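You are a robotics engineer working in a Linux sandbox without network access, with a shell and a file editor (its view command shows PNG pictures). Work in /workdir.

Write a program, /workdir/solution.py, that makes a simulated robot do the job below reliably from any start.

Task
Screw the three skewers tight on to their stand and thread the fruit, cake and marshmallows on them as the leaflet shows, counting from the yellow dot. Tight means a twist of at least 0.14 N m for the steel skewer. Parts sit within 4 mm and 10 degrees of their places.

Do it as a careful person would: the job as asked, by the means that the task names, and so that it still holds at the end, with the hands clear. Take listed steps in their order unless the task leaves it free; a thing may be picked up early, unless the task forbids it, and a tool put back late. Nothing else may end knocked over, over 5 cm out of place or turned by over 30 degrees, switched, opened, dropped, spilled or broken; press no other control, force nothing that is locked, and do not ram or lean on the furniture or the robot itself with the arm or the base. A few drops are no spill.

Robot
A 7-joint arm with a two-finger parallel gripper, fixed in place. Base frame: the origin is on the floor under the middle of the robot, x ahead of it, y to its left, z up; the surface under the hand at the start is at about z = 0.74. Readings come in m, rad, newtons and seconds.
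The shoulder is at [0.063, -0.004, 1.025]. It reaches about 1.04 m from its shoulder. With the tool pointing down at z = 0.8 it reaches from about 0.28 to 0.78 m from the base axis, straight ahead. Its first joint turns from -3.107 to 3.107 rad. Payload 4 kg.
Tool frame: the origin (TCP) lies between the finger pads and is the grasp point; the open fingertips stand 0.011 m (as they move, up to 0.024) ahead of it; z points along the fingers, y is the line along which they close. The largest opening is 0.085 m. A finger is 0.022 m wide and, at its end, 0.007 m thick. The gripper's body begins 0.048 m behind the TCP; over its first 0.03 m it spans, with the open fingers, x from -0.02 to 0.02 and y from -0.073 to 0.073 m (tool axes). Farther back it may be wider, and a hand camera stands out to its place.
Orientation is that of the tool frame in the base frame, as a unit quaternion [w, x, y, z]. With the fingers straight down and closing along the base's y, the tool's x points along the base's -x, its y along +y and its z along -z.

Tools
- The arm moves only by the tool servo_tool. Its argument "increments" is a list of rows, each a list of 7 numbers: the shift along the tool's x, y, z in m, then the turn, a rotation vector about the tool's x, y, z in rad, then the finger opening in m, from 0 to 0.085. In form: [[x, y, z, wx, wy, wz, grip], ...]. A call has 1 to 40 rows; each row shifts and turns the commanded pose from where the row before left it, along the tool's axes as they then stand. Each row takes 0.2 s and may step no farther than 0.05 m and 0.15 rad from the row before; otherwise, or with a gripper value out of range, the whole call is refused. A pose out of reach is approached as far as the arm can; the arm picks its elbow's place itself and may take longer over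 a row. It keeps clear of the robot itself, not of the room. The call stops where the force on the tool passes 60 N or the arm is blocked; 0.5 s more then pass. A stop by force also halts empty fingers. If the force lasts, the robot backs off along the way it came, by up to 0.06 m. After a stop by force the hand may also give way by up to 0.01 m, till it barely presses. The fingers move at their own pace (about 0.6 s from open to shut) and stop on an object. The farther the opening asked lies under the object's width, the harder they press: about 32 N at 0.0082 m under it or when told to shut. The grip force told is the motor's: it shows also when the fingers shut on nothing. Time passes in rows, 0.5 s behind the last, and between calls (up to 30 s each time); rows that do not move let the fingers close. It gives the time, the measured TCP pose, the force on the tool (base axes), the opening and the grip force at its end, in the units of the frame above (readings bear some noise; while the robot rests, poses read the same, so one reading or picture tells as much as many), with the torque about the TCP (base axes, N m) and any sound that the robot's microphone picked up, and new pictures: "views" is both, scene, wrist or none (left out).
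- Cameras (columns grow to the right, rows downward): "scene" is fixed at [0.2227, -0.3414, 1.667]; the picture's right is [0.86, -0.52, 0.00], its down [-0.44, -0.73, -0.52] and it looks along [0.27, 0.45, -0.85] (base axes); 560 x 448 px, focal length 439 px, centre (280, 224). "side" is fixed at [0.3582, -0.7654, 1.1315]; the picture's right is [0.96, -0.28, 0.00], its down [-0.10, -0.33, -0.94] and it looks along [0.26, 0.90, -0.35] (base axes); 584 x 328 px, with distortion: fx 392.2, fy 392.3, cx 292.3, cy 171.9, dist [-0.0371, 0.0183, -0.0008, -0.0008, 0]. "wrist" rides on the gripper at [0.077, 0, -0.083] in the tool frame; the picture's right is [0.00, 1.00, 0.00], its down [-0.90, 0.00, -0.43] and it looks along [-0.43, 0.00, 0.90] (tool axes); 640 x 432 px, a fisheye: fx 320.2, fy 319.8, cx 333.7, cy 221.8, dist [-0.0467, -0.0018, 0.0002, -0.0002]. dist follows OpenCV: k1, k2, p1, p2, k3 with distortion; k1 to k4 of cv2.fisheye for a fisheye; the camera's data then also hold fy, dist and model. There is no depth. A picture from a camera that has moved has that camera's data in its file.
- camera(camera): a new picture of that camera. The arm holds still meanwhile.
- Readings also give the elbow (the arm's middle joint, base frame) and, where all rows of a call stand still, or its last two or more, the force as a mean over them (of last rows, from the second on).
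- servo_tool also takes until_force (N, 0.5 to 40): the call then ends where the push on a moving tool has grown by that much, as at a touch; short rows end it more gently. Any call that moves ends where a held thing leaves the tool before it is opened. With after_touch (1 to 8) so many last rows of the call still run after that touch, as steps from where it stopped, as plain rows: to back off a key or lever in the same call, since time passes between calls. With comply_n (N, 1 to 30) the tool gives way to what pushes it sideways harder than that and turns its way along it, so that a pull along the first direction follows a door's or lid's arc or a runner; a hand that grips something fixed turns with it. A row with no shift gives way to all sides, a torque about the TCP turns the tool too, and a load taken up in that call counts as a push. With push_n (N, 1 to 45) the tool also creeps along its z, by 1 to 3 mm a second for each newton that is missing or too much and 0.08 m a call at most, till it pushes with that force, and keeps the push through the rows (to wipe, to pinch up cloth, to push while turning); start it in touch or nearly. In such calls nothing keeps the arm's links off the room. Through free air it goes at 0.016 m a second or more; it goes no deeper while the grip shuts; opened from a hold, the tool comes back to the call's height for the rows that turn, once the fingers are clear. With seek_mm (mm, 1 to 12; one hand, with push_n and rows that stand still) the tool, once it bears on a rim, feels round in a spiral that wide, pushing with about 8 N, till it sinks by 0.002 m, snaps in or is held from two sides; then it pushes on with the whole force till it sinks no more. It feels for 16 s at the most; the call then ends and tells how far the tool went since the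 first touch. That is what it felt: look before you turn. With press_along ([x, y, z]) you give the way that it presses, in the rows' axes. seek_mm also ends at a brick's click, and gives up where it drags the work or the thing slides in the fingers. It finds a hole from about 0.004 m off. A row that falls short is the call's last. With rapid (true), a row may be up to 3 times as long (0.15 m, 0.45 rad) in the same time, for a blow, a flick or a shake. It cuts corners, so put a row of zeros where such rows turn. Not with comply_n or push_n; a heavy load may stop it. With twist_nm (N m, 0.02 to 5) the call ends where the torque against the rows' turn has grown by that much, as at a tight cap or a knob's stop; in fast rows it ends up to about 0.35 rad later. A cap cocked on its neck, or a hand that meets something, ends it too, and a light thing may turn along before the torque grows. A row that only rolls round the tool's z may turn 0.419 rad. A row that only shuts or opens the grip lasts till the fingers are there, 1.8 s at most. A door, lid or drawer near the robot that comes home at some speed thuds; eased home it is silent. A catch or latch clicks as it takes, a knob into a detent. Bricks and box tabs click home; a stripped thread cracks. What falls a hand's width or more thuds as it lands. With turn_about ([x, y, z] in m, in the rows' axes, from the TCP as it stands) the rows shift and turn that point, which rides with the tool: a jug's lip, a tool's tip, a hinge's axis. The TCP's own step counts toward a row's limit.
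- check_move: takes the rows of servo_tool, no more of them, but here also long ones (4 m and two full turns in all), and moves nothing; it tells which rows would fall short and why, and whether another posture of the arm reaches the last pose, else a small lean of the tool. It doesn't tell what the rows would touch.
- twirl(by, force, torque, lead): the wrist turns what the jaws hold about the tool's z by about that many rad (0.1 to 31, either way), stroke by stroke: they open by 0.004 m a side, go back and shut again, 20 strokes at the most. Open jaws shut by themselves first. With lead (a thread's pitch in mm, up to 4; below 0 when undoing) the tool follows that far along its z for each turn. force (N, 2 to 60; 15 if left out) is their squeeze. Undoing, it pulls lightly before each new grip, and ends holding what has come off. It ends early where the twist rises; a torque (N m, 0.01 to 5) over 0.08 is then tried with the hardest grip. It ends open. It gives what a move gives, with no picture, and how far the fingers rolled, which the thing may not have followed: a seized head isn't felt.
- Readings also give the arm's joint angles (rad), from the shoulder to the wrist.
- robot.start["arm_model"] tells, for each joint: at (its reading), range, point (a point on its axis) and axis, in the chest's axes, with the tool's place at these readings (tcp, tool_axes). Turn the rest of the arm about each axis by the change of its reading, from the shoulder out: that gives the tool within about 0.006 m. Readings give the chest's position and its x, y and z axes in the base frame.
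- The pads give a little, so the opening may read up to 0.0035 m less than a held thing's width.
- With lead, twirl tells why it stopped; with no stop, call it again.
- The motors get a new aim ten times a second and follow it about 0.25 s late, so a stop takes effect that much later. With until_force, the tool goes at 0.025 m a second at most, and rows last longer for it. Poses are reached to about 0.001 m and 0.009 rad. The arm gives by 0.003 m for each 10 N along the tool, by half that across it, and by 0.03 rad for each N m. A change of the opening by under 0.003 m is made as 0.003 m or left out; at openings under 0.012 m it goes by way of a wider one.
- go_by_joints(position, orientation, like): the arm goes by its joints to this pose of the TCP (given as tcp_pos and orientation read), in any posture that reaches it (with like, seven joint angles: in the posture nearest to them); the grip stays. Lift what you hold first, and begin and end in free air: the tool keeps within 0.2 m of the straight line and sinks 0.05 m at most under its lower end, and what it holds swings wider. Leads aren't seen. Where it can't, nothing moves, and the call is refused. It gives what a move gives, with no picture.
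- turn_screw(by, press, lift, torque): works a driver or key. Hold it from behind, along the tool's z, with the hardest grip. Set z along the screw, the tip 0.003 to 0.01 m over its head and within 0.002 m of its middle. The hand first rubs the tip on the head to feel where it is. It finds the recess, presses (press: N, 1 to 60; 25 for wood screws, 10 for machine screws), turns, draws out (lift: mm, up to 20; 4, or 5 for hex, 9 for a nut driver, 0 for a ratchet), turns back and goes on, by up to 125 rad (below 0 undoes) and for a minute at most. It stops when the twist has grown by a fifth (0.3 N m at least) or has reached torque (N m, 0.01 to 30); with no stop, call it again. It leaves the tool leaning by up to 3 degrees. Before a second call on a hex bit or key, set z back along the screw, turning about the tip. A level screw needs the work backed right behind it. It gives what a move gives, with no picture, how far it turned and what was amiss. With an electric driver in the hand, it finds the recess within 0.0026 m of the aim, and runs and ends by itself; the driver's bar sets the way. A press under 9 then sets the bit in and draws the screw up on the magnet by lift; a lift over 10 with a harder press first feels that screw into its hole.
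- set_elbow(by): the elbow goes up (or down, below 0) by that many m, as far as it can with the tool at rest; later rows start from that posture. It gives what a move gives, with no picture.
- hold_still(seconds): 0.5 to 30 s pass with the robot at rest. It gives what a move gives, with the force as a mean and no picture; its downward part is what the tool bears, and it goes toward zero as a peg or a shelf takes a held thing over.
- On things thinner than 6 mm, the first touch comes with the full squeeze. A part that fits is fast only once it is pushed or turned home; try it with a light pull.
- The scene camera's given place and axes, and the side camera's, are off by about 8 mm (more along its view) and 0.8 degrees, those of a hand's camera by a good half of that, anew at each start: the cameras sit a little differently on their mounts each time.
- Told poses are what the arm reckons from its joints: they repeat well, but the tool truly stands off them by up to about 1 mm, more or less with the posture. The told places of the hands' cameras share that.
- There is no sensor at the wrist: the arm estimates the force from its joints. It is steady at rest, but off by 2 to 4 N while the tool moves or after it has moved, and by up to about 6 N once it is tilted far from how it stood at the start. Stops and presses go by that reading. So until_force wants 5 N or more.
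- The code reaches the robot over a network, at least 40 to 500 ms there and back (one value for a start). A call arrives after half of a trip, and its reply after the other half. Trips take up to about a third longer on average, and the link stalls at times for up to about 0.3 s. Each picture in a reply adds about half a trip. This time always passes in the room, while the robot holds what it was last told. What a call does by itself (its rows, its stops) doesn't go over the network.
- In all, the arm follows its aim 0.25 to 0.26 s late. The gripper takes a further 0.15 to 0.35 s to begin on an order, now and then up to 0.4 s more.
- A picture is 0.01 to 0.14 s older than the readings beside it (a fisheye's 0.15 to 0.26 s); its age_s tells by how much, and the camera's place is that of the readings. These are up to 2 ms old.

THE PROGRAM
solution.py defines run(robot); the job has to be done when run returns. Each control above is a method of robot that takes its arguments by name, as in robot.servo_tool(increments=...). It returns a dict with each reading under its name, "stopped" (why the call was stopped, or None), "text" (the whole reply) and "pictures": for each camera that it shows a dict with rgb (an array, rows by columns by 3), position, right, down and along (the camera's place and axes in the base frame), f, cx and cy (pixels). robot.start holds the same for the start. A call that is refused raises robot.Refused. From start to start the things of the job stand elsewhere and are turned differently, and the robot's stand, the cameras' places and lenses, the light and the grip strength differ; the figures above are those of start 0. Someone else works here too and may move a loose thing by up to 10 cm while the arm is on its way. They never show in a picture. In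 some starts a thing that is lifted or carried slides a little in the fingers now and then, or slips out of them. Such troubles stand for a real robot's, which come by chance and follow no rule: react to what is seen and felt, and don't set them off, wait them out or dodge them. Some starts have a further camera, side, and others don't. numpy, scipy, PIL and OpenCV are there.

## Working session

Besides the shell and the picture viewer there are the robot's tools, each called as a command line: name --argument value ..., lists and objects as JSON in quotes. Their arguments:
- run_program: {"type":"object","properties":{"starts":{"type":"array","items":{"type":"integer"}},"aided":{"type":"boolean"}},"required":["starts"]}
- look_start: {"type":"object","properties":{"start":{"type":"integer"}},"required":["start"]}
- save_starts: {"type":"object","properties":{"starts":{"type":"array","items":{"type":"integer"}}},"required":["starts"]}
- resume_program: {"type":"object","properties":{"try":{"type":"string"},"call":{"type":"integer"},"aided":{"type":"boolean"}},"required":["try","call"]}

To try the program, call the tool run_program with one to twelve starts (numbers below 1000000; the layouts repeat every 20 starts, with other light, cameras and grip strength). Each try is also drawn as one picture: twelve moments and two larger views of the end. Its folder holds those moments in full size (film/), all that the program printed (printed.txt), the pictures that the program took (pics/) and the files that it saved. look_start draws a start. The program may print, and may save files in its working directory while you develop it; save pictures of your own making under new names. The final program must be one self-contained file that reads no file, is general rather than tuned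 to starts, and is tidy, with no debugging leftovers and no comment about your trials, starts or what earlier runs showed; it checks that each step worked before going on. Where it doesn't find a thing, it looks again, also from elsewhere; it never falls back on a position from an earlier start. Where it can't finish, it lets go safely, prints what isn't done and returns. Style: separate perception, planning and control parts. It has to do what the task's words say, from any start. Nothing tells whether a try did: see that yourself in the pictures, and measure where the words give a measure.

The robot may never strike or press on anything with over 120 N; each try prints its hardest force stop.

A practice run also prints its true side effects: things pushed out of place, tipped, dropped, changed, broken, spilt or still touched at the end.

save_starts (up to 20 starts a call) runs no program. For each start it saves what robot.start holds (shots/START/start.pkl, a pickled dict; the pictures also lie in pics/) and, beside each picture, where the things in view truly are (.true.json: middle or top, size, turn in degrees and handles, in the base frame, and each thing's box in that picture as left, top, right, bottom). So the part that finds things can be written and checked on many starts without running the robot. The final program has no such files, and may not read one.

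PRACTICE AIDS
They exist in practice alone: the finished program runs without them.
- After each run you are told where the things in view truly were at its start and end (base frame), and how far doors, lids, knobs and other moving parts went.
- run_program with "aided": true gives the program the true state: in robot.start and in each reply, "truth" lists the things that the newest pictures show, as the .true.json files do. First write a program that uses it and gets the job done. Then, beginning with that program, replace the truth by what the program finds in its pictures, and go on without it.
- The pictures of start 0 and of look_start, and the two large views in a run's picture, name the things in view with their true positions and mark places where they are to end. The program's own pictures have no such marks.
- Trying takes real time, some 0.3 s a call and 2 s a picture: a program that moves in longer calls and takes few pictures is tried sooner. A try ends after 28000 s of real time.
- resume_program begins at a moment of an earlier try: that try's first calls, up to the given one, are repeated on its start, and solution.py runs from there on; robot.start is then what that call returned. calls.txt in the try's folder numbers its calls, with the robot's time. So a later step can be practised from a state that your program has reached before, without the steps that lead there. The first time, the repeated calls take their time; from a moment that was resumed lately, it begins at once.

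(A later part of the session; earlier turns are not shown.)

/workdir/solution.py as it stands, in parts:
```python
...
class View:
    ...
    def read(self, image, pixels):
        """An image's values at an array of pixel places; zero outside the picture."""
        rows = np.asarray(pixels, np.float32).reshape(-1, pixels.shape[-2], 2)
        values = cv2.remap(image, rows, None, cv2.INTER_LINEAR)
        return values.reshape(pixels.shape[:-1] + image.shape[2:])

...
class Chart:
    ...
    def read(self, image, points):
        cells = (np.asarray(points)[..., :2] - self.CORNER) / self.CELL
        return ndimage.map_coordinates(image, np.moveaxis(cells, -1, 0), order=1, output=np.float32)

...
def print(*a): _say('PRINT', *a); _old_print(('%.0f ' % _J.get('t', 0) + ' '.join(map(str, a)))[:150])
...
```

View /workdir/runs/030_start54/film.png

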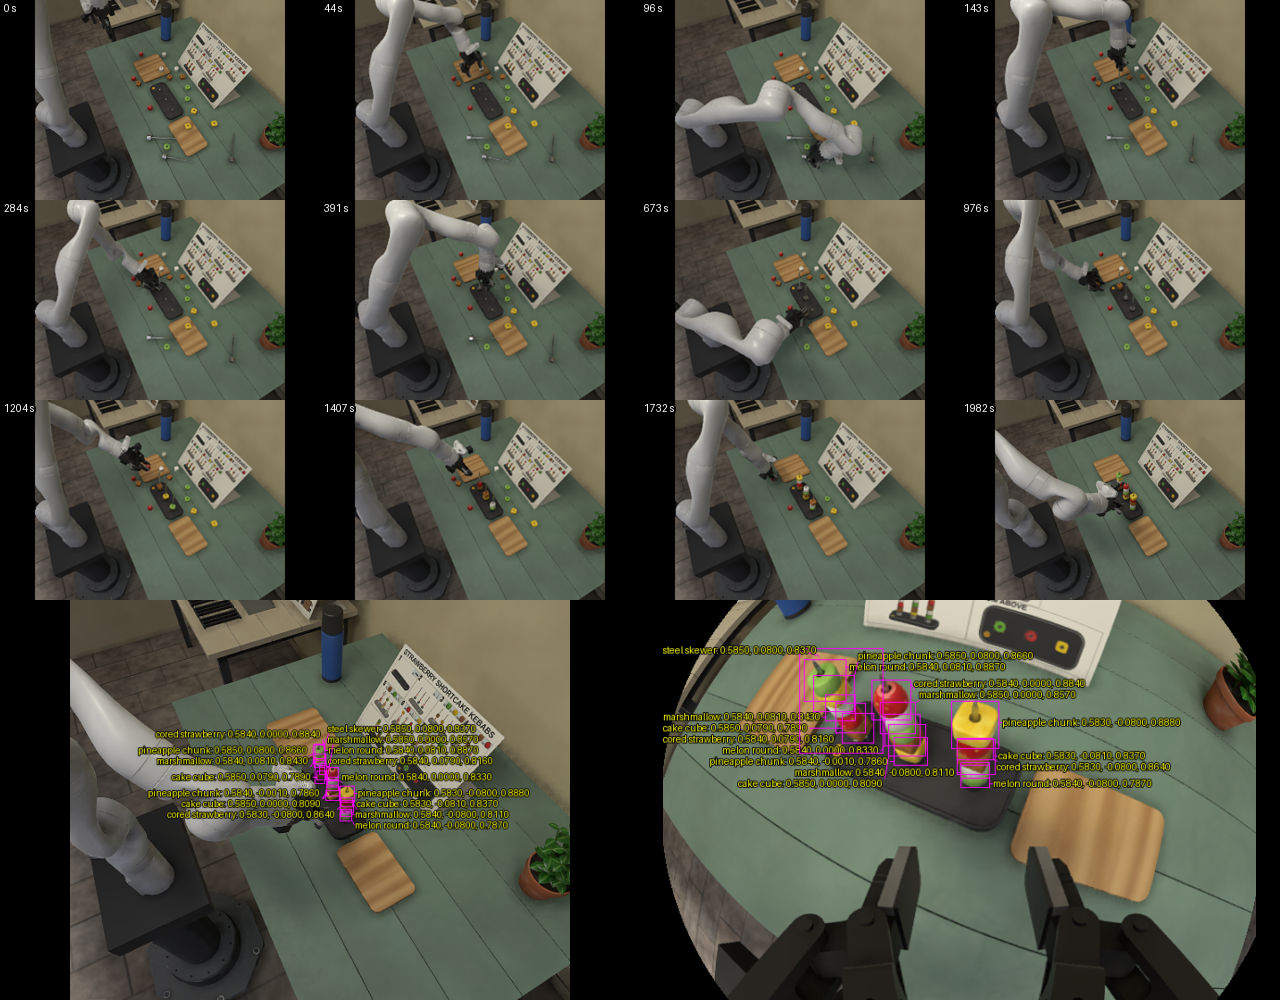

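```bash
cd /workdir && cat src/a_geom.py src/b1_view.py
```

```text
"""Screw three skewers on to their stand and thread fruit, cake and marshmallows on them.

Parts: geometry, perception (hand camera), planning (arm, grasps, routes), control, the job.
Lengths are in m, angles in rad, places in the robot's base frame unless said otherwise.
"""
import itertools
from dataclasses import dataclass, field, replace
from functools import cache, partial

import cv2
import numpy as np
from scipy import ndimage
from scipy.optimize import least_squares
from scipy.spatial.transform import Rotation

# ======================================================================================
# Geometry
# ======================================================================================

UP = np.array([0.0, 0.0, 1.0])


def unit(v):
    v = np.asarray(v, float)
    return v / (np.linalg.norm(v, axis=-1, keepdims=True) + 1e-12)


def wrap(angle, period=2 * np.pi):
    return (angle + period / 2) % period - period / 2


def turn(vector):
    """Rotation matrix (or a stack of them) of a rotation vector."""
    return Rotation.from_rotvec(vector).as_matrix()


def turn_between(a, b):
    """Rotation vector, in the axes of a, that turns frame a into frame b."""
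    return Rotation.from_matrix(a.T @ b).as_rotvec()


def about(axis, angle):
    """Rotation matrices about the x, y or z axis (0, 1, 2) for any array of angles."""
    angle = np.asarray(angle, float)
    return turn(angle.reshape(-1, 1) * np.eye(3)[axis]).reshape(angle.shape + (3, 3))


def heading(azimuth):
    return np.array([np.cos(azimuth), np.sin(azimuth), 0.0])


def frame_along(axis, hint=(1.0, 0.0, 0.0)):
    """A frame whose z is the axis and whose x lies as near the hint as it can."""
    z = unit(axis)
    if abs(z @ unit(hint)) > 0.99:
        hint = np.eye(3)[np.argmin(np.abs(z))]
    y = unit(np.cross(z, hint))
    return np.column_stack([np.cross(y, z), y, z])


@dataclass
class Pose:
    p: np.ndarray
    R: np.ndarray = field(default_factory=lambda: np.eye(3))

    def __matmul__(self, other):
        return Pose(self.p + self.R @ other.p, self.R @ other.R)

    def inverse(self):
        return Pose(-self.R.T @ self.p, self.R.T)

    def apply(self, points):
        return np.asarray(points) @ self.R.T + self.p

    def local(self, points):
        return (np.asarray(points) - self.p) @ self.R

    def shifted(self, by):
        return Pose(self.p + by, self.R)

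    def nudged(self, step):
        """Shifted by step[:3] and turned by step[3:], both in the base's axes."""
        return Pose(self.p + step[:3], turn(step[3:6]) @ self.R)

    @property
    def axis(self):
        return self.R[:, 2]


def tool_axes(azimuth, lean):
    """Fingers down, the camera's side toward the azimuth; then the fingers lean that way."""
    return about(2, azimuth) @ about(1, -lean) @ np.diag([1.0, -1.0, -1.0])


@dataclass
class Solid:
    """A prism along its z with rounded corners and edges; all things are made of these."""
    pose: Pose
    half: tuple
    corner: float = 0.0
    edge: float = 0.0

    def distance(self, points):
        q = np.abs(self.pose.local(points)) - self.half
        side = _corner_distance(q[..., 0], q[..., 1], self.corner)
        return _corner_distance(side, q[..., 2], self.edge)


def _corner_distance(a, b, radius):
    a, b = a + radius, b + radius
    outside = np.hypot(np.maximum(a, 0), np.maximum(b, 0))
    return outside + np.minimum(np.maximum(a, b), 0) - radius


def cylinder(start, end, radius, edge=0.0):
    start, end = np.asarray(start, float), np.asarray(end, float)
    half = (radius, radius, np.linalg.norm(end - start) / 2)
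    return Solid(Pose((start + end) / 2, frame_along(end - start)), half, radius, edge)


def balls(radius, xs, ys, zs):
    """Rows (x, y, z, radius) of balls on a grid; whatever the arm moves is made of these."""
    return np.array([(*c, radius) for c in itertools.product(xs, ys, zs)])


def chain(radius, start, end, count):
    return np.column_stack([np.linspace(start, end, count), np.full(count, radius)])


def moved(pose, shape):
    return np.column_stack([pose.apply(shape[:, :3]), shape[:, 3]])


def gap(centres, radii, solids, enough=0.1):
    """Least distance from each set of balls (..., n, 3) to the solids, capped at enough."""
    flat = centres.reshape(-1, 3)
    radii = np.broadcast_to(radii, centres.shape[:-1]).ravel()
    least = np.full(len(flat), enough)
    for solid in solids:
        reach = np.abs(solid.pose.R) @ solid.half + enough
        near = np.flatnonzero(flat[:, 2] - radii < solid.pose.p[2] + reach[2])
        near = near[(np.abs(flat[near, :2] - solid.pose.p[:2]) < reach[:2] + radii[near, None]).all(1)]
        least[near] = np.minimum(least[near], solid.distance(flat[near]) - radii[near])
    return least.reshape(centres.shape[:-1]).min(-1)


def tool_gap(p, R, shape, solids, enough=0.1):
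    """The gap of balls given in the tool frame, at one tool pose or a stack of them."""
    centres = p[..., None, :] + shape[:, :3] @ np.swapaxes(R, -1, -2)
    return gap(centres, shape[:, 3], solids, enough)


# ======================================================================================
# Perception: pictures, and fitting known shapes to their edges
# ======================================================================================

# Each material's colour as a line from pale to deep: log(red / green) and log(blue / green),
# counted from the table's own colour so that the light's and the camera's cast drop out.
PALETTE = {
    "table": ((0.0, 0.0), (-0.03, -0.08)),
    "grey": ((0.12, 0.10), (0.20, 0.06)),
    "board": ((0.31, -0.16), (0.41, -0.32)),
    "cake": ((0.50, -0.40), (0.62, -0.75)),
    "pineapple": ((0.18, -0.50), (0.33, -1.50)),
    "melon": ((-0.03, -0.32), (-0.20, -1.20)),
    "strawberry": ((0.55, 0.05), (1.70, 0.0)),
}
BLEED = {"cake": -1.1, "pineapple": 0.25}    # pixels by which a material's mask outgrows the thing


class View:
    """One picture of the hand's fisheye camera, with the place it was taken from."""

    def __init__(self, picture, tool, opening, mount):
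        axes = np.column_stack([picture[name] for name in ("right", "down", "along")])
        self.told = Pose(np.array(picture["position"]), Rotation.from_matrix(axes).as_matrix())
        self.tool, self.opening = tool, opening
        self.focal = np.array([picture["f"], picture["fy"]])
        self.centre = np.array([picture["cx"], picture["cy"]])
        self.bend = np.poly1d([*picture["dist"][3::-1], 1.0])
        rgb = cv2.GaussianBlur(picture["rgb"].astype(np.float32), (0, 0), 0.7) + 6
        self.opponents = rgb @ np.float32([[2, -2, 0], [0, -2, 2], [0.4, 0.4, 0.2]]).T
        logs = np.log(rgb)
        self.colours = np.dstack([logs[..., 0] - logs[..., 1], logs[..., 2] - logs[..., 1], logs.max(-1)])
        self.lit = cv2.erode(self.lens_circle(picture["rgb"]), np.ones((9, 9)), borderValue=0)
        self.settle(mount)

    def settle(self, mount):
        """Corrects the camera's told place by its mount's error, and marks what the hand hides."""
        self.pose, self.open = self.told @ mount, self.lit.copy()
        shape = hand_balls(self.opening)
        self.hide(moved(self.tool, shape[(shape[:, 2] > -0.07) & (shape[:, 0] >= -0.015)]))

    def hide(self, shape, margin=0.003):
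        """Marks the pixels that balls (x, y, z, radius) cover."""
        sizes = self.focal[0] * (shape[:, 3] + margin) / np.linalg.norm(shape[:, :3] - self.pose.p, axis=1)
        for pixel, size in zip(self.project(shape[:, :3]).round().astype(int).tolist(), sizes):
            cv2.circle(self.open, pixel, int(size), 0, -1)

    def cover(self, points):
        """Marks the pixels that a convex body covers."""
        hull = cv2.convexHull(self.project(points).round().astype(np.int32))
        cv2.polylines(cv2.fillConvexPoly(self.open, hull, 0), [hull], True, 0, 4)

    @staticmethod
    def lens_circle(rgb):
        bright = cv2.morphologyEx((rgb.max(-1) > 24).astype(np.uint8), cv2.MORPH_OPEN, np.ones((5, 5)))
        return cv2.fillConvexPoly(np.zeros_like(bright), cv2.convexHull(cv2.findNonZero(bright)), 1)

    def project(self, points):
        q = self.pose.local(points)
        off = np.hypot(q[..., 0], q[..., 1]) + 1e-12
        angle = np.minimum(np.arctan2(off, q[..., 2]), 1.8)
        return q[..., :2] * (angle * self.bend(angle ** 2) / off)[..., None] * self.focal + self.centre

    def rays(self, pixels):
        flat = (np.asarray(pixels, float) - self.centre) / self.focal
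        angle = off = np.linalg.norm(flat, axis=-1, keepdims=True) + 1e-12
        for _ in range(6):
            angle = off / self.bend(angle ** 2)
        return np.concatenate([flat * np.sin(angle) / off, np.cos(angle)], -1) @ self.pose.R.T

    def on_level(self, pixels, z):
        rays = self.rays(pixels)
        return self.pose.p + rays * (z - self.pose.p[2]) / np.minimum(rays[..., 2:], -1e-3)

    def read(self, image, pixels):
        """An image's values at an array of pixel places; zero outside the picture."""
        rows = np.asarray(pixels, np.float32).reshape(-1, pixels.shape[-2], 2)
        values = cv2.remap(image, rows, None, cv2.INTER_LINEAR)
        return values.reshape(pixels.shape[:-1] + image.shape[2:])

    def shows(self, points):
        return self.read(self.open, self.project(np.atleast_2d(points))) > 0

    def sort_colours(self, tint):
        """Counts the colours from the table's and gives each pixel the nearest material."""
        chroma = self.colours[..., :2] - np.float32(tint)
        distances = []
        for pale, deep in np.float32(list(PALETTE.values())):
            span = deep - pale
            share = np.clip((chroma - pale) @ span / (span @ span), 0, 1)
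            distances.append(np.square(chroma - pale - share[..., None] * span) @ np.ones(2, np.float32))
        self.materials, self.likenesses = np.argmin(distances, 0).astype(np.uint8), {}
        table = self.colours[..., 2][(self.materials == 0) & (self.open > 0)]
        light = self.colours[..., 2] - (np.percentile(table, 60) if table.size else np.log(128))
        self.colours = np.dstack([chroma, light]).astype(np.float32)

    def mask(self, *materials):
        return np.isin(self.materials, [list(PALETTE).index(name) for name in materials]).astype(np.uint8)

    def likeness(self, material):
        """A material's mask with a soft rim, drawn back by as much as its colour bleeds."""
        if material not in self.likenesses:
            mask = self.mask(material)
            depth = cv2.distanceTransform(mask, cv2.DIST_L2, 5) - cv2.distanceTransform(1 - mask, cv2.DIST_L2, 5)
            depth = cv2.GaussianBlur(depth + 0.5 - mask, (0, 0), 0.8) - BLEED.get(material, 0.4)
            self.likenesses[material] = 0.5 + 0.5 * np.tanh(depth / 1.1)
        return self.likenesses[material]

    def sharpness(self, point):
        """Pixels to the metre at a point; zero where the view does not show it well."""
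        ray = point - self.pose.p
        distance = np.linalg.norm(ray)
        return self.focal[0] / distance * (self.shows(point)[0] and ray[2] < -0.55 * distance)


def table_tint(views, level):
    """The commonest colour on the table's level."""
    grid = np.mgrid[0.36:0.8:0.01, -0.6:0.6:0.01, level:level + 1].reshape(3, -1).T
    chroma = np.vstack([view.read(view.colours, view.project(grid))[view.shows(grid), :2] for view in views])
    tint = np.median(chroma, 0)
    for radius in (0.1, 0.06, 0.04):
        tint = np.median(chroma[np.linalg.norm(chroma - tint, axis=1) < radius], 0)
    return tint


def best_views(views, point, count):
    ranked = sorted(views, key=lambda view: -view.sharpness(point))[:count]
    return [view for view in ranked if view.sharpness(point) > 0]


def lathe(rings, core=(0.0, 0.0), count=32):
    """Surface points of rings (radius, z) drawn round the corners of a core rectangle."""
    angles = (np.arange(count) + 0.5) * 2 * np.pi / count
    circle = np.column_stack([np.cos(angles), np.sin(angles)])
    return np.vstack([np.column_stack([np.sign(circle) * core + radius * circle, np.full(count, z)])
                      for radius, z in rings])


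def evenly(corners, lengths, spacing):
    """Evenly spaced points round a polygon whose sides have these lengths, and its directions there."""
    sides, ends = np.roll(corners, -1, 0) - corners, np.concatenate([[0], np.cumsum(lengths)])
    places = np.interp(np.arange(0, ends[-1], spacing), ends, np.arange(len(ends)))
    index = places.astype(int)
    return corners[index] + (places - index)[:, None] * sides[index], unit(sides[index])


def outline(view, points, count=40):
    """Points on the outline of a convex body, and the outline's directions there."""
    q = (points - view.pose.p) @ frame_along(points.mean(0) - view.pose.p)
    flat = q[:, :2] / np.maximum(q[:, 2:], 1e-3)
    hull = cv2.convexHull(np.float32(flat * 1000), returnPoints=False)[:, 0]
    lengths = np.linalg.norm(np.roll(flat[hull], -1, 0) - flat[hull], axis=1)
    return evenly(points[hull], lengths, lengths.sum() / (count - 0.01))


def circle(pose, radius, count=16):
    """Points on a circle about a pose's z, and the circle's directions there."""
    ring = lathe([(1.0, 0.0)], count=count)
    return pose.apply(radius * ring), np.cross(UP, ring) @ pose.R.T


@dataclass
class Edges:
    """Model points matched to a picture's edges."""
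    points: np.ndarray
    slopes: np.ndarray      # pixels across the edge for each metre that a point moves
    offsets: np.ndarray     # pixels from each point to the edge that was found
    weights: np.ndarray
    outlining: np.ndarray = None    # marks the points of the body's outline

    @classmethod
    def match(cls, view, points, directions, reach, material, bounding):
        """Looks across each point for an edge; bounding points prefer the end of the material."""
        pixels = view.project(points)
        jacobian = (view.project(points[:, None] + 1e-5 * np.eye(3)) - pixels[:, None]) / 1e-5
        along = unit(np.einsum("ni,nij->nj", directions, jacobian))
        across = along[:, ::-1] * (1, -1)
        steps = np.arange(-reach - 1.5, reach + 1.6, 0.5)
        lines = pixels[:, None] + steps[:, None] * across[:, None]
        colours = sum(view.read(view.opponents, lines + k * along[:, None]) for k in (-1, 0, 1))
        change = np.linalg.norm(colours[:, 4:] - colours[:, :-4], axis=-1)
        change /= colours[..., 2].mean(1, keepdims=True) + 20
        if np.any(bounding):
            inside = view.read(view.likeness(material), lines[bounding])
            change[bounding] = 0.5 * np.tanh(change[bounding]) + 0.7 * np.abs(inside[:, 4:] - inside[:, :-4])
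        steps = steps[2:-2]
        peaks = (change[:, 1:-1] >= change[:, :-2]) & (change[:, 1:-1] > change[:, 2:])
        merit = peaks * np.minimum(change[:, 1:-1], 0.8) * np.exp(-0.5 * (steps[1:-1] / reach) ** 2)
        best, rows = np.argmax(merit, 1) + 1, np.arange(len(points))
        before, top, after = (change[rows, best + k] for k in (-1, 0, 1))
        offsets = steps[best] + np.clip(0.25 * (after - before) / (2 * top - before - after + 1e-9), -0.5, 0.5)
        weights = peaks.any(1) * np.clip((top - 0.08) / 0.25, 0, 1)
        return cls(points, np.einsum("nij,nj->ni", jacobian, across), offsets, weights)

    @classmethod
    def joined(cls, parts):
        return cls(*(np.concatenate(columns) for columns in zip(*(vars(part).values() for part in parts))))

    def pose_rows(self, centre):
        """How the offsets shrink as the body shifts, and turns about its centre."""
        return np.hstack([self.slopes, np.cross(self.points - centre, self.slopes)])

    def agreement(self):
        return self.weights * np.exp(-0.5 * (self.offsets / 0.8) ** 2)


def robust_step(rows, offsets, weights, scale, stiffness, pull):
    """Least squares that ignores outliers, with springs that pull each unknown toward a value."""
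    step = np.zeros(rows.shape[1])
    for _ in range(4):
        trust = weights / (1 + ((offsets - rows @ step) / scale) ** 2)
        step = np.linalg.solve(rows.T @ (rows * trust[:, None]) + np.diag(stiffness),
                               rows.T @ (trust * offsets) + stiffness * pull)
    return step


def match_edges(model, pose, views, reach):
    """The edges of a model at a pose, for each view that shows some of them.

    A model's contours are two lists of (points, directions): where its material ends, with its
    outline first, and others.
    """
    found = []
    for view in views:
        bounds, others = model.contours(view, pose)
        points, directions = (np.vstack(part) for part in zip(*bounds, *others))
        bounding = np.arange(len(points)) < sum(len(part) for part, _ in bounds)
        seen = view.shows(points)
        if seen.sum() > 4:
            edges = Edges.match(view, points[seen], directions[seen], reach, model.material, bounding[seen])
            edges.outlining = np.flatnonzero(seen) < (len(bounds[0][0]) if bounds else 0)
            found.append((view, edges))
    return found


def fit_pose(model, pose, views, freedom, reaches=(4, 3, 2, 2), axes=np.eye(3)):
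    """Moves a model on to the pictures' edges; gives its pose and the share of edges that agree.

    The freedom tells how far it may be expected to shift along the three axes and turn about them.
    One more unknown is the pixel or so by which blur and glare swell its outline.
    """
    first, stiffness, basis = pose, 10 / np.square([*freedom, 1.5]), np.kron(np.eye(2), axes)
    for reach in reaches:
        found = [edges for _, edges in match_edges(model, pose, views, reach)]
        if not found:
            return pose, 0.0
        edges = Edges.joined(found)
        back = np.concatenate([first.p - pose.p, pose.R @ turn_between(pose.R, first.R)])
        step = robust_step(np.column_stack([edges.pose_rows(pose.p) @ basis, edges.outlining]), edges.offsets,
                           edges.weights, reach / 3, stiffness, np.append(back @ basis, 0.0))
        pose = pose.nudged(basis @ step[:6])
    edges.offsets -= np.clip(step[6], -1, 1) * edges.outlining
    return pose, edges.agreement().mean()
```

```bash
cd /workdir && cat src/b2_things.py src/b3_food.py
```

```text
class Chart:
    """The table seen from straight above: for each material, the share of views that show it."""

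    CELL, CORNER, SHAPE = 0.002, np.array([0.28, -0.9]), (380, 900)

    def __init__(self, views, level):
        cells = np.indices(self.SHAPE).transpose(1, 2, 0)
        self.points = points = np.dstack([self.place(cells), np.full(self.SHAPE, level)])
        self.votes = np.zeros((len(PALETTE), *self.SHAPE), np.float32)
        self.light = np.zeros(self.SHAPE, np.float32)
        for view in views:
            pixels = view.project(points).astype(np.float32)
            height = view.pose.p[2] - level
            steep = height / np.linalg.norm(points - view.pose.p, axis=-1)
            weight = view.read(view.open, pixels) * (steep > 0.55) * steep ** 10 / height ** 2
            materials = cv2.remap(view.materials, pixels, None, cv2.INTER_NEAREST)
            self.votes += weight * (materials == np.arange(len(PALETTE))[:, None, None])
            self.light += weight * view.read(view.colours[..., 2], pixels)
        total = self.votes.sum(0)
        self.votes /= total + 1e-9
        self.light /= total + 1e-9
        self.seen = total > 0
        self.on_table = np.zeros(self.SHAPE, np.uint8)
        table = cv2.findNonZero(self.thick(self.share("table") > 0.7, 0.04).astype(np.uint8))
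        if table is not None:
            cv2.fillConvexPoly(self.on_table, cv2.convexHull(table), 1)

    def place(self, cells):
        return self.CORNER + self.CELL * np.asarray(cells)

    def read(self, image, points):
        cells = (np.asarray(points)[..., :2] - self.CORNER) / self.CELL
        return ndimage.map_coordinates(image, np.moveaxis(cells, -1, 0), order=1, output=np.float32)

    def share(self, material):
        return self.votes[list(PALETTE).index(material)]

    def disc(self, width):
        return cv2.getStructuringElement(cv2.MORPH_ELLIPSE, (int(width / self.CELL) | 1,) * 2)

    def thick(self, mask, thinnest):
        return cv2.morphologyEx(mask.astype(np.uint8), cv2.MORPH_OPEN, self.disc(thinnest)) > 0

    def patches(self, mask, thinnest):
        """The places (n, 2) of each connected patch of a mask, once its thin parts are gone."""
        labels, count = ndimage.label(self.thick(mask, thinnest))
        return [self.place(np.argwhere(labels == k + 1)) for k in range(count)]

    def spots(self, image, least, allowed):
        """Places where an image is bright over about a piece's size, the plainest first."""
        inner, outer = (cv2.filter2D(image, -1, disc / disc.sum())
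                        for disc in (self.disc(0.022), self.disc(0.064)))
        merit = (inner - outer) * allowed
        cells, found = np.indices(self.SHAPE).transpose(1, 2, 0), []
        while merit.max() > least and len(found) < 12:
            best = np.unravel_index(np.argmax(merit), self.SHAPE)
            merit[np.linalg.norm(cells - best, axis=-1) < 0.024 / self.CELL] = 0
            found.append(self.place(best))
        return found

    def covered(self, solid, margin):
        """The cells that a solid stands on."""
        flat = replace(solid, half=(*solid.half[:2], 1.0))
        return flat.distance(self.points) < margin


def rectangle(places):
    """Middle, half sizes and turn of the least rectangle round some places; its y is the long way."""
    middle, sides, angle = cv2.minAreaRect(np.float32(places * 1000))
    angle = np.radians(angle) + (np.pi / 2 if sides[0] > sides[1] else 0.0)
    return np.array(middle) / 1000, np.sort(sides) / 2000, angle


class Stand:
    """The tray with three studs. Its frame lies on the table; the yellow dot is at its +y end."""

    material = "grey"
    HALF, CORNER, TOP = (0.055, 0.130), 0.030, 0.016
    DOT, DOT_RADIUS = np.array([-0.030, 0.108, 0.0163]), 0.010
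    STUDS = np.array([(0.0, y, 0.016) for y in (0.080, 0.0, -0.080)])
    STUD_HEIGHT, STUD_RADIUS = 0.011, 0.0033

    def __init__(self, pose):
        self.pose = pose
        self.bare = np.ones(len(self.STUDS), bool)
        self.stacks = [[] for _ in self.STUDS]
        corners = lathe([(self.CORNER, self.TOP)], np.subtract(self.HALF, self.CORNER))
        self.rim = evenly(corners, np.linalg.norm(np.roll(corners, -1, 0) - corners, axis=1), 0.008)

    def far_rim(self, view, pose):
        """Points and directions of the rim where a view shows it against the table, past the stacks."""
        points, directions = pose.apply(self.rim[0]), self.rim[1] @ pose.R.T
        sights = points[:, None] + unit(view.pose.p - points)[:, None] * np.linspace(0.01, 0.2, 20)[:, None]
        shown = ((np.cross(directions, UP) * (view.pose.p - points)).sum(1) < 0.02) & view.shows(points)
        shown &= gap(sights, 0.002, self.solids()[1:], 0.001) > 0
        return points[shown], directions[shown]

    def contours(self, view, pose):
        studs = [circle(pose @ Pose(stud + self.STUD_HEIGHT * UP), self.STUD_RADIUS, 12)
                 for stud in self.STUDS[self.bare]]
        dot = circle(pose @ Pose(self.DOT), self.DOT_RADIUS, 48)
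        return [], [self.far_rim(view, pose), dot, *studs]

    def seat(self, number, height=0.0):
        """The pose at some height over a stud's foot, with the stand's axes."""
        return self.pose @ Pose(self.STUDS[number] + height * UP)

    def filled(self, number, layers=None):
        """How high over its stud's foot a skewer's knob and pieces reach."""
        return SKEWER.KNOB_HEIGHT + sum(food.height for food in self.stacks[number][:layers])

    def place_of(self, number, layer, food):
        return self.seat(number, self.filled(number, layer) + food.height / 2)

    def load(self):
        """The kinds and poses of all that the stand carries."""
        return ([(SKEWER, self.seat(k)) for k in np.flatnonzero(~self.bare)]
                + [(food, self.place_of(k, layer, food))
                   for k, stack in enumerate(self.stacks) for layer, food in enumerate(stack)])

    def tray(self):
        return Solid(self.pose @ Pose(self.TOP / 2 * UP), (*self.HALF, self.TOP / 2), self.CORNER)

    def solids(self):
        studs = [cylinder(self.seat(k).p, self.seat(k, self.STUD_HEIGHT).p, 0.004)
                 for k in np.flatnonzero(self.bare)]
        return [self.tray(), *studs, *(solid for kind, pose in self.load() for solid in kind.solids(pose))]

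    def confirm(self, views, leeway=0.003):
        """Fits the stand to new views; tells whether they show it at or near its place."""
        pose, agreement = fit_pose(self, self.pose, views, (leeway, leeway, 1e-4, 1e-4, 1e-4, 4 * leeway),
                                   (6, 4, 3, 2, 2))
        if agreement < 0.35 or sum(len(self.far_rim(view, pose)[0]) for view in views) < 20:
            return False
        self.pose = pose
        return True

    def dot_pixel(self, view, reach=2.0):
        """The middle of the yellow blob that lies within so many of its radii of the dot's place."""
        dot = self.pose @ Pose(self.DOT)
        size = self.DOT_RADIUS * view.sharpness(dot.p)
        if not size or not view.shows(circle(dot, 1.5 * self.DOT_RADIUS, 8)[0]).all():
            return None
        yellow = view.mask("pineapple", "cake", "board") & (view.colours[..., 2] > -0.45)
        _, _, stats, middles = cv2.connectedComponentsWithStats(yellow)
        misses = np.linalg.norm(middles - view.project(dot.p), axis=1)
        misses[np.abs(stats[:, cv2.CC_STAT_AREA] / (np.pi * size ** 2) - 1) > 0.6] = np.inf
        return middles[np.argmin(misses)] if misses.min() < reach * size else None

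    def add(self, kind, number):
        if kind is SKEWER:
            self.bare[number] = False
        else:
            self.stacks[number].append(kind)

    def fit_piece(self, food, number, layer, view):
        place, freedom = self.place_of(number, layer, food), (0.002, 0.002, 0.001, 0.01, 0.01, 0.3)
        rough = best_of([Thing.fit(food, place @ Pose(np.zeros(3), about(2, yaw)), [view], freedom, (6, 4, 3, 2))
                         for yaw in np.radians([0, 15, -15, 30, -30, 45] if food.square else [0])])
        return Thing.fit(food, rough.pose, [view], freedom, (3, 3, 3, 2))

    def shows_on_top(self, food, number, view):
        """Tells whether a view shows a new piece on top of a stack."""
        seen = self.fit_piece(food, number, len(self.stacks[number]), view)
        return seen.score > 0.45 and seen.share([view]) > 0.6

    def turn_of(self, number, layer, view):
        """By how much a square piece is out of line with the stand; None if a view does not show it."""
        for level, food in list(enumerate(self.stacks[number]))[layer:][::-1]:
            seen = self.fit_piece(food, number, level, view)
            view.cover(seen.pose.apply(food.points))
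        return wrap(turn_between(self.pose.R, seen.pose.R)[2], np.pi / 2) if seen.score > 0.4 else None

    def follow(self, views):
        """Finds the stand again in views of the whole table, wherever it now is."""
        if not self.confirm(views) and (found := Stand.find(views, self.pose.p[2])):
            self.pose = found.pose
        return self.confirm(views)

    @classmethod
    def find(cls, views, level):
        chart = Chart(views, level + cls.TOP)
        dots = [patch.mean(0) for patch in chart.patches(chart.share("pineapple") > 0.4, 0.008)]
        dark = (chart.share("grey") > 0.5) & (chart.light < -0.25)
        for patch in chart.patches(ndimage.binary_fill_holes(dark) & chart.on_table, 0.05):
            middle, half, angle = rectangle(patch)
            if np.abs(half - cls.HALF).max() < 0.015:
                for yaw in (angle, angle + np.pi):
                    pose = Pose(np.array([*middle, level]), about(2, yaw))
                    if any(np.linalg.norm(dot - pose.apply(cls.DOT)[:2]) < 0.016 for dot in dots):
                        return cls(pose)
        return None


MOUNT_DOUBT = np.repeat([0.004, 0.006], 3)


def mount_pose(error):
    return Pose(error[:3], turn(error[3:6]))


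def calibrate_on_dot(stand, views):
    """Moves the stand to where the views' rays to its dot meet; gives the mount's error, roughly."""
    sightings = [(view, pixel) for view in views if (pixel := stand.dot_pixel(view)) is not None]
    if len(sightings) < 3:
        return np.zeros(6)

    def misses(unknowns):
        for view, _ in sightings:
            view.pose = view.told @ mount_pose(unknowns)
        return np.concatenate([(view.project(unknowns[6:]) - pixel) / 0.3 for view, pixel in sightings]
                              + [unknowns[:6] / MOUNT_DOUBT])

    dot = stand.pose.apply(stand.DOT)
    found = least_squares(misses, np.concatenate([np.zeros(6), dot]), x_scale=0.001, loss="soft_l1").x
    stand.pose = stand.pose.shifted(found[6:] - dot)
    return found[:6]


def calibrate(stand, views):
    """Finds the camera's true place on the hand and the stand's pose; tells how well they fit."""
    level, error = stand.pose.p[2], calibrate_on_dot(stand, views)
    if abs(stand.pose.p[2] - level) < 0.007:
        stand.pose.p[2] = level
    stiffness = 0.1 / np.square([1, 1, 1e-5, 1e-5, 1e-5, 1, *MOUNT_DOUBT])
    for reach in (4, 3, 2, 2, 1.5, 1.5):
        for view in views:
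            view.settle(mount_pose(error))
        found = match_edges(stand, stand.pose, views, reach)
        rows = [np.hstack([edges.pose_rows(stand.pose.p),
                           -edges.pose_rows(view.pose.p) @ np.kron(np.eye(2), view.pose.R)])
                for view, edges in found]
        step = robust_step(np.vstack(rows), np.concatenate([e.offsets for _, e in found]),
                           np.concatenate([e.weights for _, e in found]), reach / 3, stiffness,
                           np.concatenate([np.zeros(6), -error]))
        stand.pose, error = stand.pose.nudged(step[:6]), error + step[6:]
    return mount_pose(error), np.concatenate([e.agreement() for _, e in found]).mean()


def rounded(radius, height, edge):
    """Rings of a cylinder with rounded edges."""
    return [(radius - edge * (1 - np.cos(a)), side * (height / 2 - edge * (1 - np.sin(a))))
            for side in (1, -1) for a in np.linspace(0, np.pi / 2, 4)]


class Food:
    """A kind of piece: a body with a hole along its z, and the most that it measures between the pads."""

    HOLE = 0.00425

    def __init__(self, name, material, width, rings, core=0.0):
        self.name, self.material, self.width = name, material, width
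        self.points = lathe(rings, (core, core))
        self.corner, top = np.max(rings, 0)
        self.height, self.square = 2 * top, core > 0
        self.belly = [z for radius, z in rings if radius == self.corner]
        self.has_top = len(self.belly) == 1
        self.slope = 0.2 * self.has_top

    def hole_rims(self, view, pose):
        """The hole's near rim, and what shows of its far rim through the hole."""
        eye = pose.local(view.pose.p)
        top = np.sign(eye[2]) * self.height / 2
        if abs(eye[2] - top) < 0.35 * np.linalg.norm(eye):
            return []
        near, (far, directions) = (circle(pose @ Pose(z * UP), self.HOLE, 12) for z in (top, -top))
        through = pose.local(far) + (eye - pose.local(far)) * 2 * top / (eye[2] + top)
        shown = np.linalg.norm(through[:, :2], axis=1) < self.HOLE - 2.5 / view.focal[0] * np.linalg.norm(eye)
        return [near, (far[shown], directions[shown])]

    def contours(self, view, pose):
        return [outline(view, pose.apply(self.points))], self.hole_rims(view, pose)

    def colour_share(self, view, pose):
        """How much of the body's place in a view has this kind's colour; None if it is hidden."""
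        points = pose.p + 0.7 * (outline(view, pose.apply(self.points), 20)[0] - pose.p)
        shown = view.shows(points)
        if shown.mean() < 0.5:
            return None
        return view.read(view.mask(self.material), view.project(points))[shown].mean()

    def hole_darkness(self, view, pose):
        """How much darker the hole's place is than the face round it; None if it faces away."""
        rims = self.hole_rims(view, pose)
        if not rims:
            return None
        rim = rims[0][0]
        inner, outer = (view.read(view.colours[..., 2], view.project(rim.mean(0) + k * (rim - rim.mean(0))))
                        for k in (0.5, 1.6))
        return np.median(outer) - np.median(inner)

    def score(self, pose, views, agreement):
        darkness = [d for view in views if (d := self.hole_darkness(view, pose)) is not None]
        return agreement + 0.3 * (np.clip(np.mean(darkness) / 0.4, -0.5, 1) if darkness else 0.3)

    def solids(self, pose):
        return [Solid(pose, (self.width / 2, self.width / 2, self.height / 2), self.corner, 0.003)]

    def shape(self):
        """Balls that fill the body."""
        x, z = self.width / 2 - 0.009, self.height / 2 - 0.009
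        x *= 1.0 if self.square else 0.8
        return np.vstack([balls(0.009, (-x, x), (-x, x), (-z, z)), [(0, 0, 0, self.height / 2)]])

    def resting(self, place, level):
        """Poses in which a piece may rest at a place: upright, on its side, or in some odd way."""
        upright = [about(2, yaw) for yaw in np.radians([0, 30, 60] if self.square else [0])]
        azimuths = np.arange(0, 2 * np.pi, np.pi / 6)
        lying = [about(2, azimuth) @ about(1, np.pi / 2 + self.slope)
                 for azimuth in azimuths[:12 if self.has_top else 6]]
        odd = [about(2, azimuth) @ about(1, 0.5) @ R for azimuth in azimuths[::2] for R in upright]
        odd += [about(0, np.pi)] * self.has_top
        return [[Pose(np.array([*place, level - (self.points @ R[2]).min()]), R) for R in group]
                for group in (upright, lying, odd)]


FOODS = {food.name: food for food in (
    Food("cake", "cake", 0.0280, rounded(0.0047, 0.026, 0.0019), core=0.0092),
    Food("pineapple", "pineapple", 0.0310, rounded(0.0090, 0.020, 0.0032), core=0.0064),
    Food("melon", "melon", 0.0316, rounded(0.0159, 0.022, 0.0057)),
    Food("marshmallow", "grey", 0.0288, rounded(0.0143, 0.026, 0.0044)),
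    Food("strawberry", "strawberry", 0.0306, [(0.0122, -0.0138), (0.0149, -0.0098), (0.0153, -0.004),
                                              (0.0143, 0.003), (0.0121, 0.0088), (0.0088, 0.0138)]))}


class Skewer:
    """A steel rod on a round knob. Its frame is at the knob's foot, with z toward the tip."""

    name, material = "skewer", "grey"
    square, has_top, slope = False, True, 0.093
    KNOB_RADIUS, KNOB_HEIGHT, ROD_RADIUS, LENGTH = 0.015, 0.020, 0.0024, 0.162
    points = np.vstack([lathe(rounded(KNOB_RADIUS, KNOB_HEIGHT, 0.001)) + KNOB_HEIGHT / 2 * UP, LENGTH * UP])

    def barrel(self, view, pose):
        """A grid of points (along, round) on the side of the knob that faces a view.

        The knob's flat faces mirror the table and vanish against it; its side always shows.
        """
        facing = Pose(pose.p, frame_along(pose.axis, view.pose.p - pose.p))
        limb = np.arccos(self.KNOB_RADIUS / max(facing.local(view.pose.p)[0], self.KNOB_RADIUS))
        arc = about(2, np.linspace(-limb, limb, 16))[..., 0] * self.KNOB_RADIUS
        return facing.apply(arc + np.linspace(0, self.KNOB_HEIGHT, 9)[:, None, None] * UP)

    def rod_edges(self, view, pose):
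        middle = pose.apply(np.arange(0.030, self.LENGTH - 0.014, 0.005)[:, None] * UP)
        aside = self.ROD_RADIUS * unit(np.cross(pose.axis, middle - view.pose.p))
        return [(middle + side * aside, np.tile(pose.axis, (len(middle), 1))) for side in (1, -1)]

    def contours(self, view, pose):
        grid = self.barrel(view, pose)
        borders = (grid[0], grid[-1], grid[:, 0], grid[:, -1])
        knob = np.vstack([line[1:-1] for line in borders]), np.vstack([line[2:] - line[:-2] for line in borders])
        return [knob, *self.rod_edges(view, pose)], []

    def stripes(self, view, pose):
        """How plainly the knob's place is striped, as its side is by what it mirrors."""
        light = view.read(view.colours[..., 2], view.project(self.barrel(view, pose)[1:-1, 2:-2]))
        return np.minimum(np.median(np.abs(np.diff(light, 2)), axis=1) / 0.2, 1).mean()

    def colour_share(self, view, pose):
        """How much of the rod, which mirrors its surroundings, stands out from both sides; None if it is hidden."""
        (left, _), (right, _) = self.rod_edges(view, pose)
        points = left + np.array([-1.0, 2.0, 0.0, 0.25, 0.5, 0.75, 1.0])[:, None, None] * (right - left)
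        shown = view.shows(points).all(0)
        if shown.mean() < 0.3:
            return None
        colours = view.read(view.colours, view.project(points))
        contrast = (np.abs(colours[2:, None] - colours[:2]) @ (2, 2, 1)).min(1).max(0)
        return np.mean(contrast[shown] > 0.2)

    def score(self, pose, views, agreement):
        return agreement + 0.2 * np.mean([self.stripes(view, pose) for view in views] or 0)

    def solids(self, pose):
        foot, neck, tip = pose.apply(np.outer([0, self.KNOB_HEIGHT, self.LENGTH], UP))
        return [cylinder(foot, neck, self.KNOB_RADIUS), cylinder(neck, tip, self.ROD_RADIUS)]

    def shape(self):
        knob = lathe([(self.KNOB_RADIUS - 0.005, z) for z in (0.005, 0.015)], count=8)
        return np.vstack([np.column_stack([knob, np.full(len(knob), 0.005)]),
                          chain(self.ROD_RADIUS, self.KNOB_HEIGHT * UP, (self.LENGTH - 0.002) * UP, 16)])

    def lying(self, knob, azimuth, level_at):
        """The pose in which it lies with the middle of its knob over a place."""
        middle = np.array([*knob, level_at(knob) + self.KNOB_RADIUS])
        spans = np.linspace(0.03, self.LENGTH - self.KNOB_HEIGHT / 2, 12)
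        slope = max((level_at(knob + span * heading(azimuth)[:2]) + 0.001 - middle[2]) / span for span in spans)
        axis = unit(heading(azimuth) + slope * UP)
        return Pose(middle - self.KNOB_HEIGHT / 2 * axis, frame_along(axis, UP))


SKEWER = Skewer()
```

```bash
cd /workdir && cat src/b4_scene.py; awk 'length>120 {print FILENAME": "FNR": "length}' src/*.py; python3 -m pyflakes --version 2>&1 | head -1
```

```text
@dataclass(eq=False)
class Thing:
    """A piece or a skewer, and the views that show it there; the score tells how well it fits them."""
    kind: object
    pose: Pose
    score: float = 0.0
    views: tuple = ()

    @classmethod
    def fit(cls, kind, pose, views, freedom, reaches=(4, 3, 2, 2), axes=np.eye(3)):
        pose, agreement = fit_pose(kind, pose, views, freedom, reaches, axes)
        return cls(kind, pose, kind.score(pose, views, agreement), tuple(views))

    def solids(self):
        return self.kind.solids(self.pose)

    def share(self, views):
        """How much of its place has its colour; not a number if no view shows that place."""
        shares = [self.kind.colour_share(view, self.pose) for view in views if view.sharpness(self.pose.p)]
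        shares = [share for share in shares if share is not None]
        return np.mean(shares) if shares else np.nan


def best_of(things):
    return max(things, key=lambda thing: thing.score)


def find_in_hand(held, view):
    """Where a view shows the held piece, in the tool's frame; None if it is not between the pads.

    A view tells little about the piece's distance, so that is kept unless the piece has plainly slid.
    """
    kind, tool, before = held.kind, view.tool, view.tool @ held.pose
    sight = frame_along(before.p - view.pose.p, tool.R[:, 0])
    seen = best_of([Thing.fit(kind, before @ Pose(np.zeros(3), about(2, yaw)), [view],
                              (0.002, 0.002, 0.0004, 0.05, 0.03, 0.2), reaches, sight)
                    for yaw in ((0.0, 0.15, -0.15) if kind.square else (0.0,))
                    for reaches in ((4, 3, 2, 2), (9, 6, 4, 3, 2, 2))])
    if seen.score < 0.7:
        for x, z, roll in itertools.product((-0.006, 0, 0.006), (-0.006, 0, 0.006), (0.0, 0.15, -0.15, 0.35, -0.35)):
            guess = tool @ Pose(held.pose.p + (x, 0, z), about(1, roll) @ held.pose.R)
            slid = Thing.fit(kind, guess, [view], (0.003, 0.002, 0.002, 0.1, 0.1, 0.1), (8, 5, 3, 2, 2), sight)
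            slid.score -= 0.08 + 20 * np.linalg.norm(slid.pose.p - before.p) + 0.3 * abs(roll)
            seen = best_of([seen, slid])
    if seen.score < 0.3 or seen.score + 0.5 * (kind.colour_share(view, seen.pose) or 0.0) < 0.65:
        return None
    return Thing(kind, tool.inverse() @ seen.pose, seen.score)


class Clutter:
    """What else stands at the back of the table. It counts as tall wherever the views show no table."""

    HEIGHT = 0.30

    def __init__(self, chart, stand):
        depth, level = chart.points[..., 0], stand.pose.p[2]
        other = (chart.share("table") + chart.share("board") < 0.3) & (chart.seen | (depth > 0.9))
        other &= (np.maximum.accumulate(chart.on_table, axis=0) > 0) & ~chart.covered(stand.tray(), 0.01)
        other = chart.thick(~chart.thick(~other, 0.016), 0.055)
        blocked = ndimage.binary_propagation(other & (depth > 0.83), mask=other)
        blocked[-1] = True
        self.chart, self.top = chart, level + self.HEIGHT
        self.field = chart.CELL * (ndimage.distance_transform_edt(~blocked) - 2.0 * blocked)
        places = chart.points[blocked]
        low, high = np.array([*places.min(0)[:2], level]), np.array([*places.max(0)[:2], self.top])
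        self.pose, self.half = Pose((low + high) / 2), (high - low) / 2

    def distance(self, points):
        return _corner_distance(self.chart.read(self.field, points), points[..., 2] - self.top, 0.0)


def slab(top):
    """The table, or the table with all that lies flat on it."""
    return Solid(Pose(np.array([0.8, 0.0, top - 0.1])), (0.6, 1.2, 0.1))


TABLE = 0.74
BACKDROP = Solid(Pose(np.array([1.02, 0.0, TABLE])), (0.2, 1.2, 0.28))     # stands in for clutter not yet seen


class Scene:
    """What the views tell of the table: the boards, the loose pieces and skewers, and the clutter."""

    BOARD_HEIGHT = 0.012

    def __init__(self, stand, views, wanted):
        """Wanted tells how many things of each kind still lie about."""
        self.stand, self.views, self.level = stand, views, stand.pose.p[2]
        self.chart = chart = Chart(views, self.level + self.BOARD_HEIGHT)
        self.boards = list(self.find_boards())
        self.clutter = Clutter(chart, stand)
        self.free = (cv2.erode(chart.on_table, chart.disc(0.024)) > 0) & (self.clutter.field > 0.018)
        self.things = []
        found = [thing for kind, count in wanted.items() if count
                 for thing in (self.find_skewers() if kind is SKEWER else self.find_pieces(kind))]
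        for thing in sorted(found, key=lambda thing: -thing.score):
            if len(self.loose(thing.kind)) < wanted[thing.kind] and not self.taken(thing):
                self.things.append(thing)

    def loose(self, kind):
        return [thing for thing in self.things if thing.kind is kind]

    def supports(self):
        return [slab(self.level), *self.boards, self.stand.tray()]

    def obstacles(self, but=None):
        """All but the supports."""
        return [self.clutter, *self.stand.solids()[1:],
                *(solid for thing in self.things if thing is not but for solid in thing.solids())]

    def solids(self, but=None):
        return self.supports() + self.obstacles(but)

    def level_at(self, place):
        """The height of the top that lies under a place."""
        point = np.array([*place[:2], self.level + 0.006])
        return max([self.level] + [solid.pose.p[2] + solid.half[2] for solid in self.supports()
                                   if solid.distance(point) < 0])

    def taken(self, thing):
        """Tells whether another thing already fills much of a thing's place."""
        inside = thing.pose.apply(thing.kind.shape()[:, :3])
        return any(np.mean(solid.distance(inside) < 0.004) > 0.25 for other in self.things for solid in other.solids())

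    def find_boards(self):
        chart = self.chart
        for patch in chart.patches((chart.share("board") > 0.5) & chart.on_table, 0.014):
            middle, half, angle = rectangle(patch)
            if half[0] > 0.05 and len(patch) * chart.CELL ** 2 > 2.4 * half.prod():
                yield Solid(Pose(np.array([*middle, self.level + self.BOARD_HEIGHT / 2]), about(2, angle)),
                            (*half, self.BOARD_HEIGHT / 2), 0.01)

    def find_skewers(self):
        """Looks round each steel-grey spot for a thin line that leads away from it."""
        chart, tray = self.chart, self.stand.tray()
        steel = chart.share("grey") * (~chart.covered(tray, 0.008) | chart.covered(tray, -0.008) & (chart.light > -0.2))
        azimuths, spans = np.radians(np.arange(0, 360, 1.5)), np.linspace(0.022, 0.130, 28)
        ways = np.column_stack([np.cos(azimuths), np.sin(azimuths)])[:, None]
        blobs = cv2.morphologyEx(cv2.morphologyEx(steel, cv2.MORPH_CLOSE, chart.disc(0.006)),
                                 cv2.MORPH_OPEN, chart.disc(0.014))
        for knob in chart.spots(blobs, 0.15, self.free):
            line, left, right = (chart.read(steel, knob + spans[:, None] * ways + side * ways[..., ::-1] * (1, -1))
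                                 for side in (0.0, 0.008, -0.008))
            merit = np.percentile(np.clip(line - np.maximum(left, right), 0, 0.7), [15, 30, 50, 70], axis=1).mean(0)
            if merit.max() > 0.1:
                pose = SKEWER.lying(knob, azimuths[np.argmax(merit)], self.level_at)
                skewer = self.fit_skewer(pose, best_views(self.views, pose.apply(0.04 * UP), 4))
                skewer.score += merit.max()
                if skewer.score > 0.6 and skewer.share(skewer.views) > 0.5:
                    yield skewer

    def fit_skewer(self, pose, views):
        """Fits a skewer from places along and beside its rod, and once more resting on what lies under it."""
        tries = []
        for along, aside in itertools.product(0.008 * np.arange(-3, 4), (0.0, -0.005, 0.005)):
            guess = pose.shifted(frame_along(pose.axis, UP) @ (0.0, aside, along))
            tries.append(Thing.fit(SKEWER, guess, views[:2], (0.01, 0.01, 0.002, 0.03, 0.03, 0.1), (7, 4, 2)))
            tries[-1].score -= 2 * np.linalg.norm(tries[-1].pose.p - pose.p)
        seen = Thing.fit(SKEWER, best_of(tries).pose, views, (0.01, 0.01, 0.003, 0.1, 0.1, 0.1), (5, 3, 2))
        knob, axis = seen.pose.apply(SKEWER.KNOB_HEIGHT / 2 * UP), seen.pose.axis
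        pose = SKEWER.lying(knob[:2], np.arctan2(axis[1], axis[0]), self.level_at)
        resting = Thing.fit(SKEWER, pose, views, (0.005, 0.005, 1e-4, 1e-3, 1e-3, 0.05), (3, 2, 2))
        return resting if resting.score > seen.score - 0.08 else seen

    def find_pieces(self, food):
        image = self.chart.share(food.material)
        if food.material == "grey":
            image = image * (self.chart.light > -0.1)
        for place in self.chart.spots(image, 0.3, self.free):
            views = best_views(self.views, np.array([*place, self.level_at(place) + 0.013]), 4)
            piece = self.fit_piece(food, place, views)
            if piece.score < 0.8:
                piece = best_of([piece, self.fit_piece(food, piece.pose.p[:2], views, (6, 4, 3, 2, 2))])
            if piece.score > 0.5 and piece.share(views) > 0.5:
                yield piece

    def fit_piece(self, food, place, views, reaches=(4, 3, 2, 2)):
        """Tries the poses in which a piece may rest, and keeps the one that the views bear out best."""
        best = Thing(food, Pose(np.array([*place, self.level])))
        propped = np.ptp([self.level_at(place + 0.022 * way[:2]) for way in lathe([(1.0, 0.0)], count=8)]) > 0
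        leeways = ((0.001, 0.005, 0.0), (0.001, 0.03 + food.slope / 2, 0.02), (0.008, 0.5, 0.06 if propped else 0.15))
        for poses, (rise, tilt, doubt) in zip(food.resting(place, self.level_at(place)), leeways):
            if best.score < 1.15 - 3 * doubt:
                for pose in poses:
                    piece = Thing.fit(food, pose, views, (0.01, 0.01, rise, tilt, tilt, 1.0), reaches)
                    piece.score -= doubt
                    best = best_of([best, piece])
        return best

    def missing(self, view):
        """The loose things whose places a view shows to be empty."""
        return [thing for thing in self.things
                if view.sharpness(thing.pose.p) > 1000 and thing.share([view]) < 0.15
                and gap(np.linspace(view.pose.p, thing.pose.p, 30), 0.012, self.obstacles(thing)) > 0]

    def refine(self, thing, view):
        """Fits a thing again with a view from close by; tells whether it is still about there."""
        near = Thing.fit(thing.kind, thing.pose, [view], (0.02, 0.02, 0.001, 0.01, 0.01, 0.3), (10, 6, 4, 2))
        stayed = np.linalg.norm(near.pose.p - thing.pose.p) < 0.005
        views = [view, *thing.views[:2 * stayed]]
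        if thing.kind is SKEWER:
            seen = self.fit_skewer(near.pose, views)
        else:
            seen = self.fit_piece(thing.kind, near.pose.p[:2], views, (6, 4, 3, 2, 2))
        if seen.score < (0.3 if thing.kind is SKEWER else 0.5) or seen.share([view]) < 0.6:
            return False
        thing.pose, thing.views = seen.pose, seen.views
        return True

    def clearings(self, count=5):
        """Roomy places on the bare table, at an easy reach."""
        chart = self.chart
        bare = (chart.share("table") > 0.5) & self.free
        for thing in self.things:
            for *place, radius in moved(thing.pose, thing.kind.shape()):
                bare &= np.linalg.norm(chart.points[..., :2] - place[:2], axis=-1) > radius
        room = chart.CELL * ndimage.distance_transform_edt(np.pad(bare, 1))[1:-1, 1:-1]
        reach = np.linalg.norm(chart.points[..., :2], axis=-1)
        merit = np.where(room > 0.03, np.minimum(room, 0.11) - 0.8 * (reach - 0.57) ** 2, -1)
        for _ in range(count):
            place = chart.points.reshape(-1, 3)[np.argmax(merit), :2]
            merit[np.linalg.norm(chart.points[..., :2] - place, axis=-1) < 0.08] = -1
            yield place
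python3.13: No module named pyflakes
```

```bash
cd /workdir && ls -l --time-style=full-iso runs/030_start*/dev.txt runs/030_start64/solution.py runs/029_start*/dev.txt runs/029_start44/solution.py | awk '{print $7, $9}'; cat src/[a-e]*.py > /tmp/clean.py; python3 - <<'E'
import ast,re,collections
src=open('/tmp/clean.py').read(); t=ast.parse(src)
words=collections.Counter(re.findall(r'[A-Za-z_]\w*',src))
for n in ast.walk(t):
    names=[]
    if isinstance(n,(ast.FunctionDef,ast.ClassDef)): names=[n.name]
    elif isinstance(n,(ast.Import,ast.ImportFrom)): names=[a.asname or a.name for a in n.names]
    elif isinstance(n,ast.Attribute) and isinstance(n.ctx,ast.Store): names=[n.attr]
    elif isinstance(n,ast.Name) and isinstance(n.ctx,ast.Store): names=[n.id]
    for x in names:
        if words[x]<2: print('unused?',x,n.lineno)
# unused locals / args
for f in ast.walk(t):
    if isinstance(f,ast.FunctionDef):
        st={n.id for n in ast.walk(f) if isinstance(n,ast.Name) and isinstance(n.ctx,ast.Store)}|{a.arg for a in f.args.args}
        ld={n.id for n in ast.walk(f) if isinstance(n,ast.Name) and isinstance(n.ctx,ast.Load)}
        u=st-ld-{'_','self','cls'}
        if u: print(f.name,u)
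print(max(map(len,src.split('\n'))), len(src.split('\n')))
E
grep -n -i -E "truth|start [0-9]|trial|run [0-9]|debug|TODO|open\(" /tmp/clean.py
```

```text
03:59:47.539941126 runs/029_start39/dev.txt
04:00:38.399462364 runs/029_start40/dev.txt
04:08:07.928831172 runs/029_start41/dev.txt
04:01:32.596736578 runs/029_start43/dev.txt
04:19:37.223668784 runs/029_start44/dev.txt
02:54:18.315827258 runs/029_start44/solution.py
03:47:28.014649087 runs/029_start45/dev.txt
05:30:52.130338983 runs/030_start50/dev.txt
05:32:16.839727712 runs/030_start54/dev.txt
05:39:23.921132994 runs/030_start57/dev.txt
05:33:29.934677673 runs/030_start64/dev.txt
04:59:55.359768858 runs/030_start64/solution.py
unused? __matmul__ 66
unused? on_level 223
feel_for_stud {'over'}
120 2191
```

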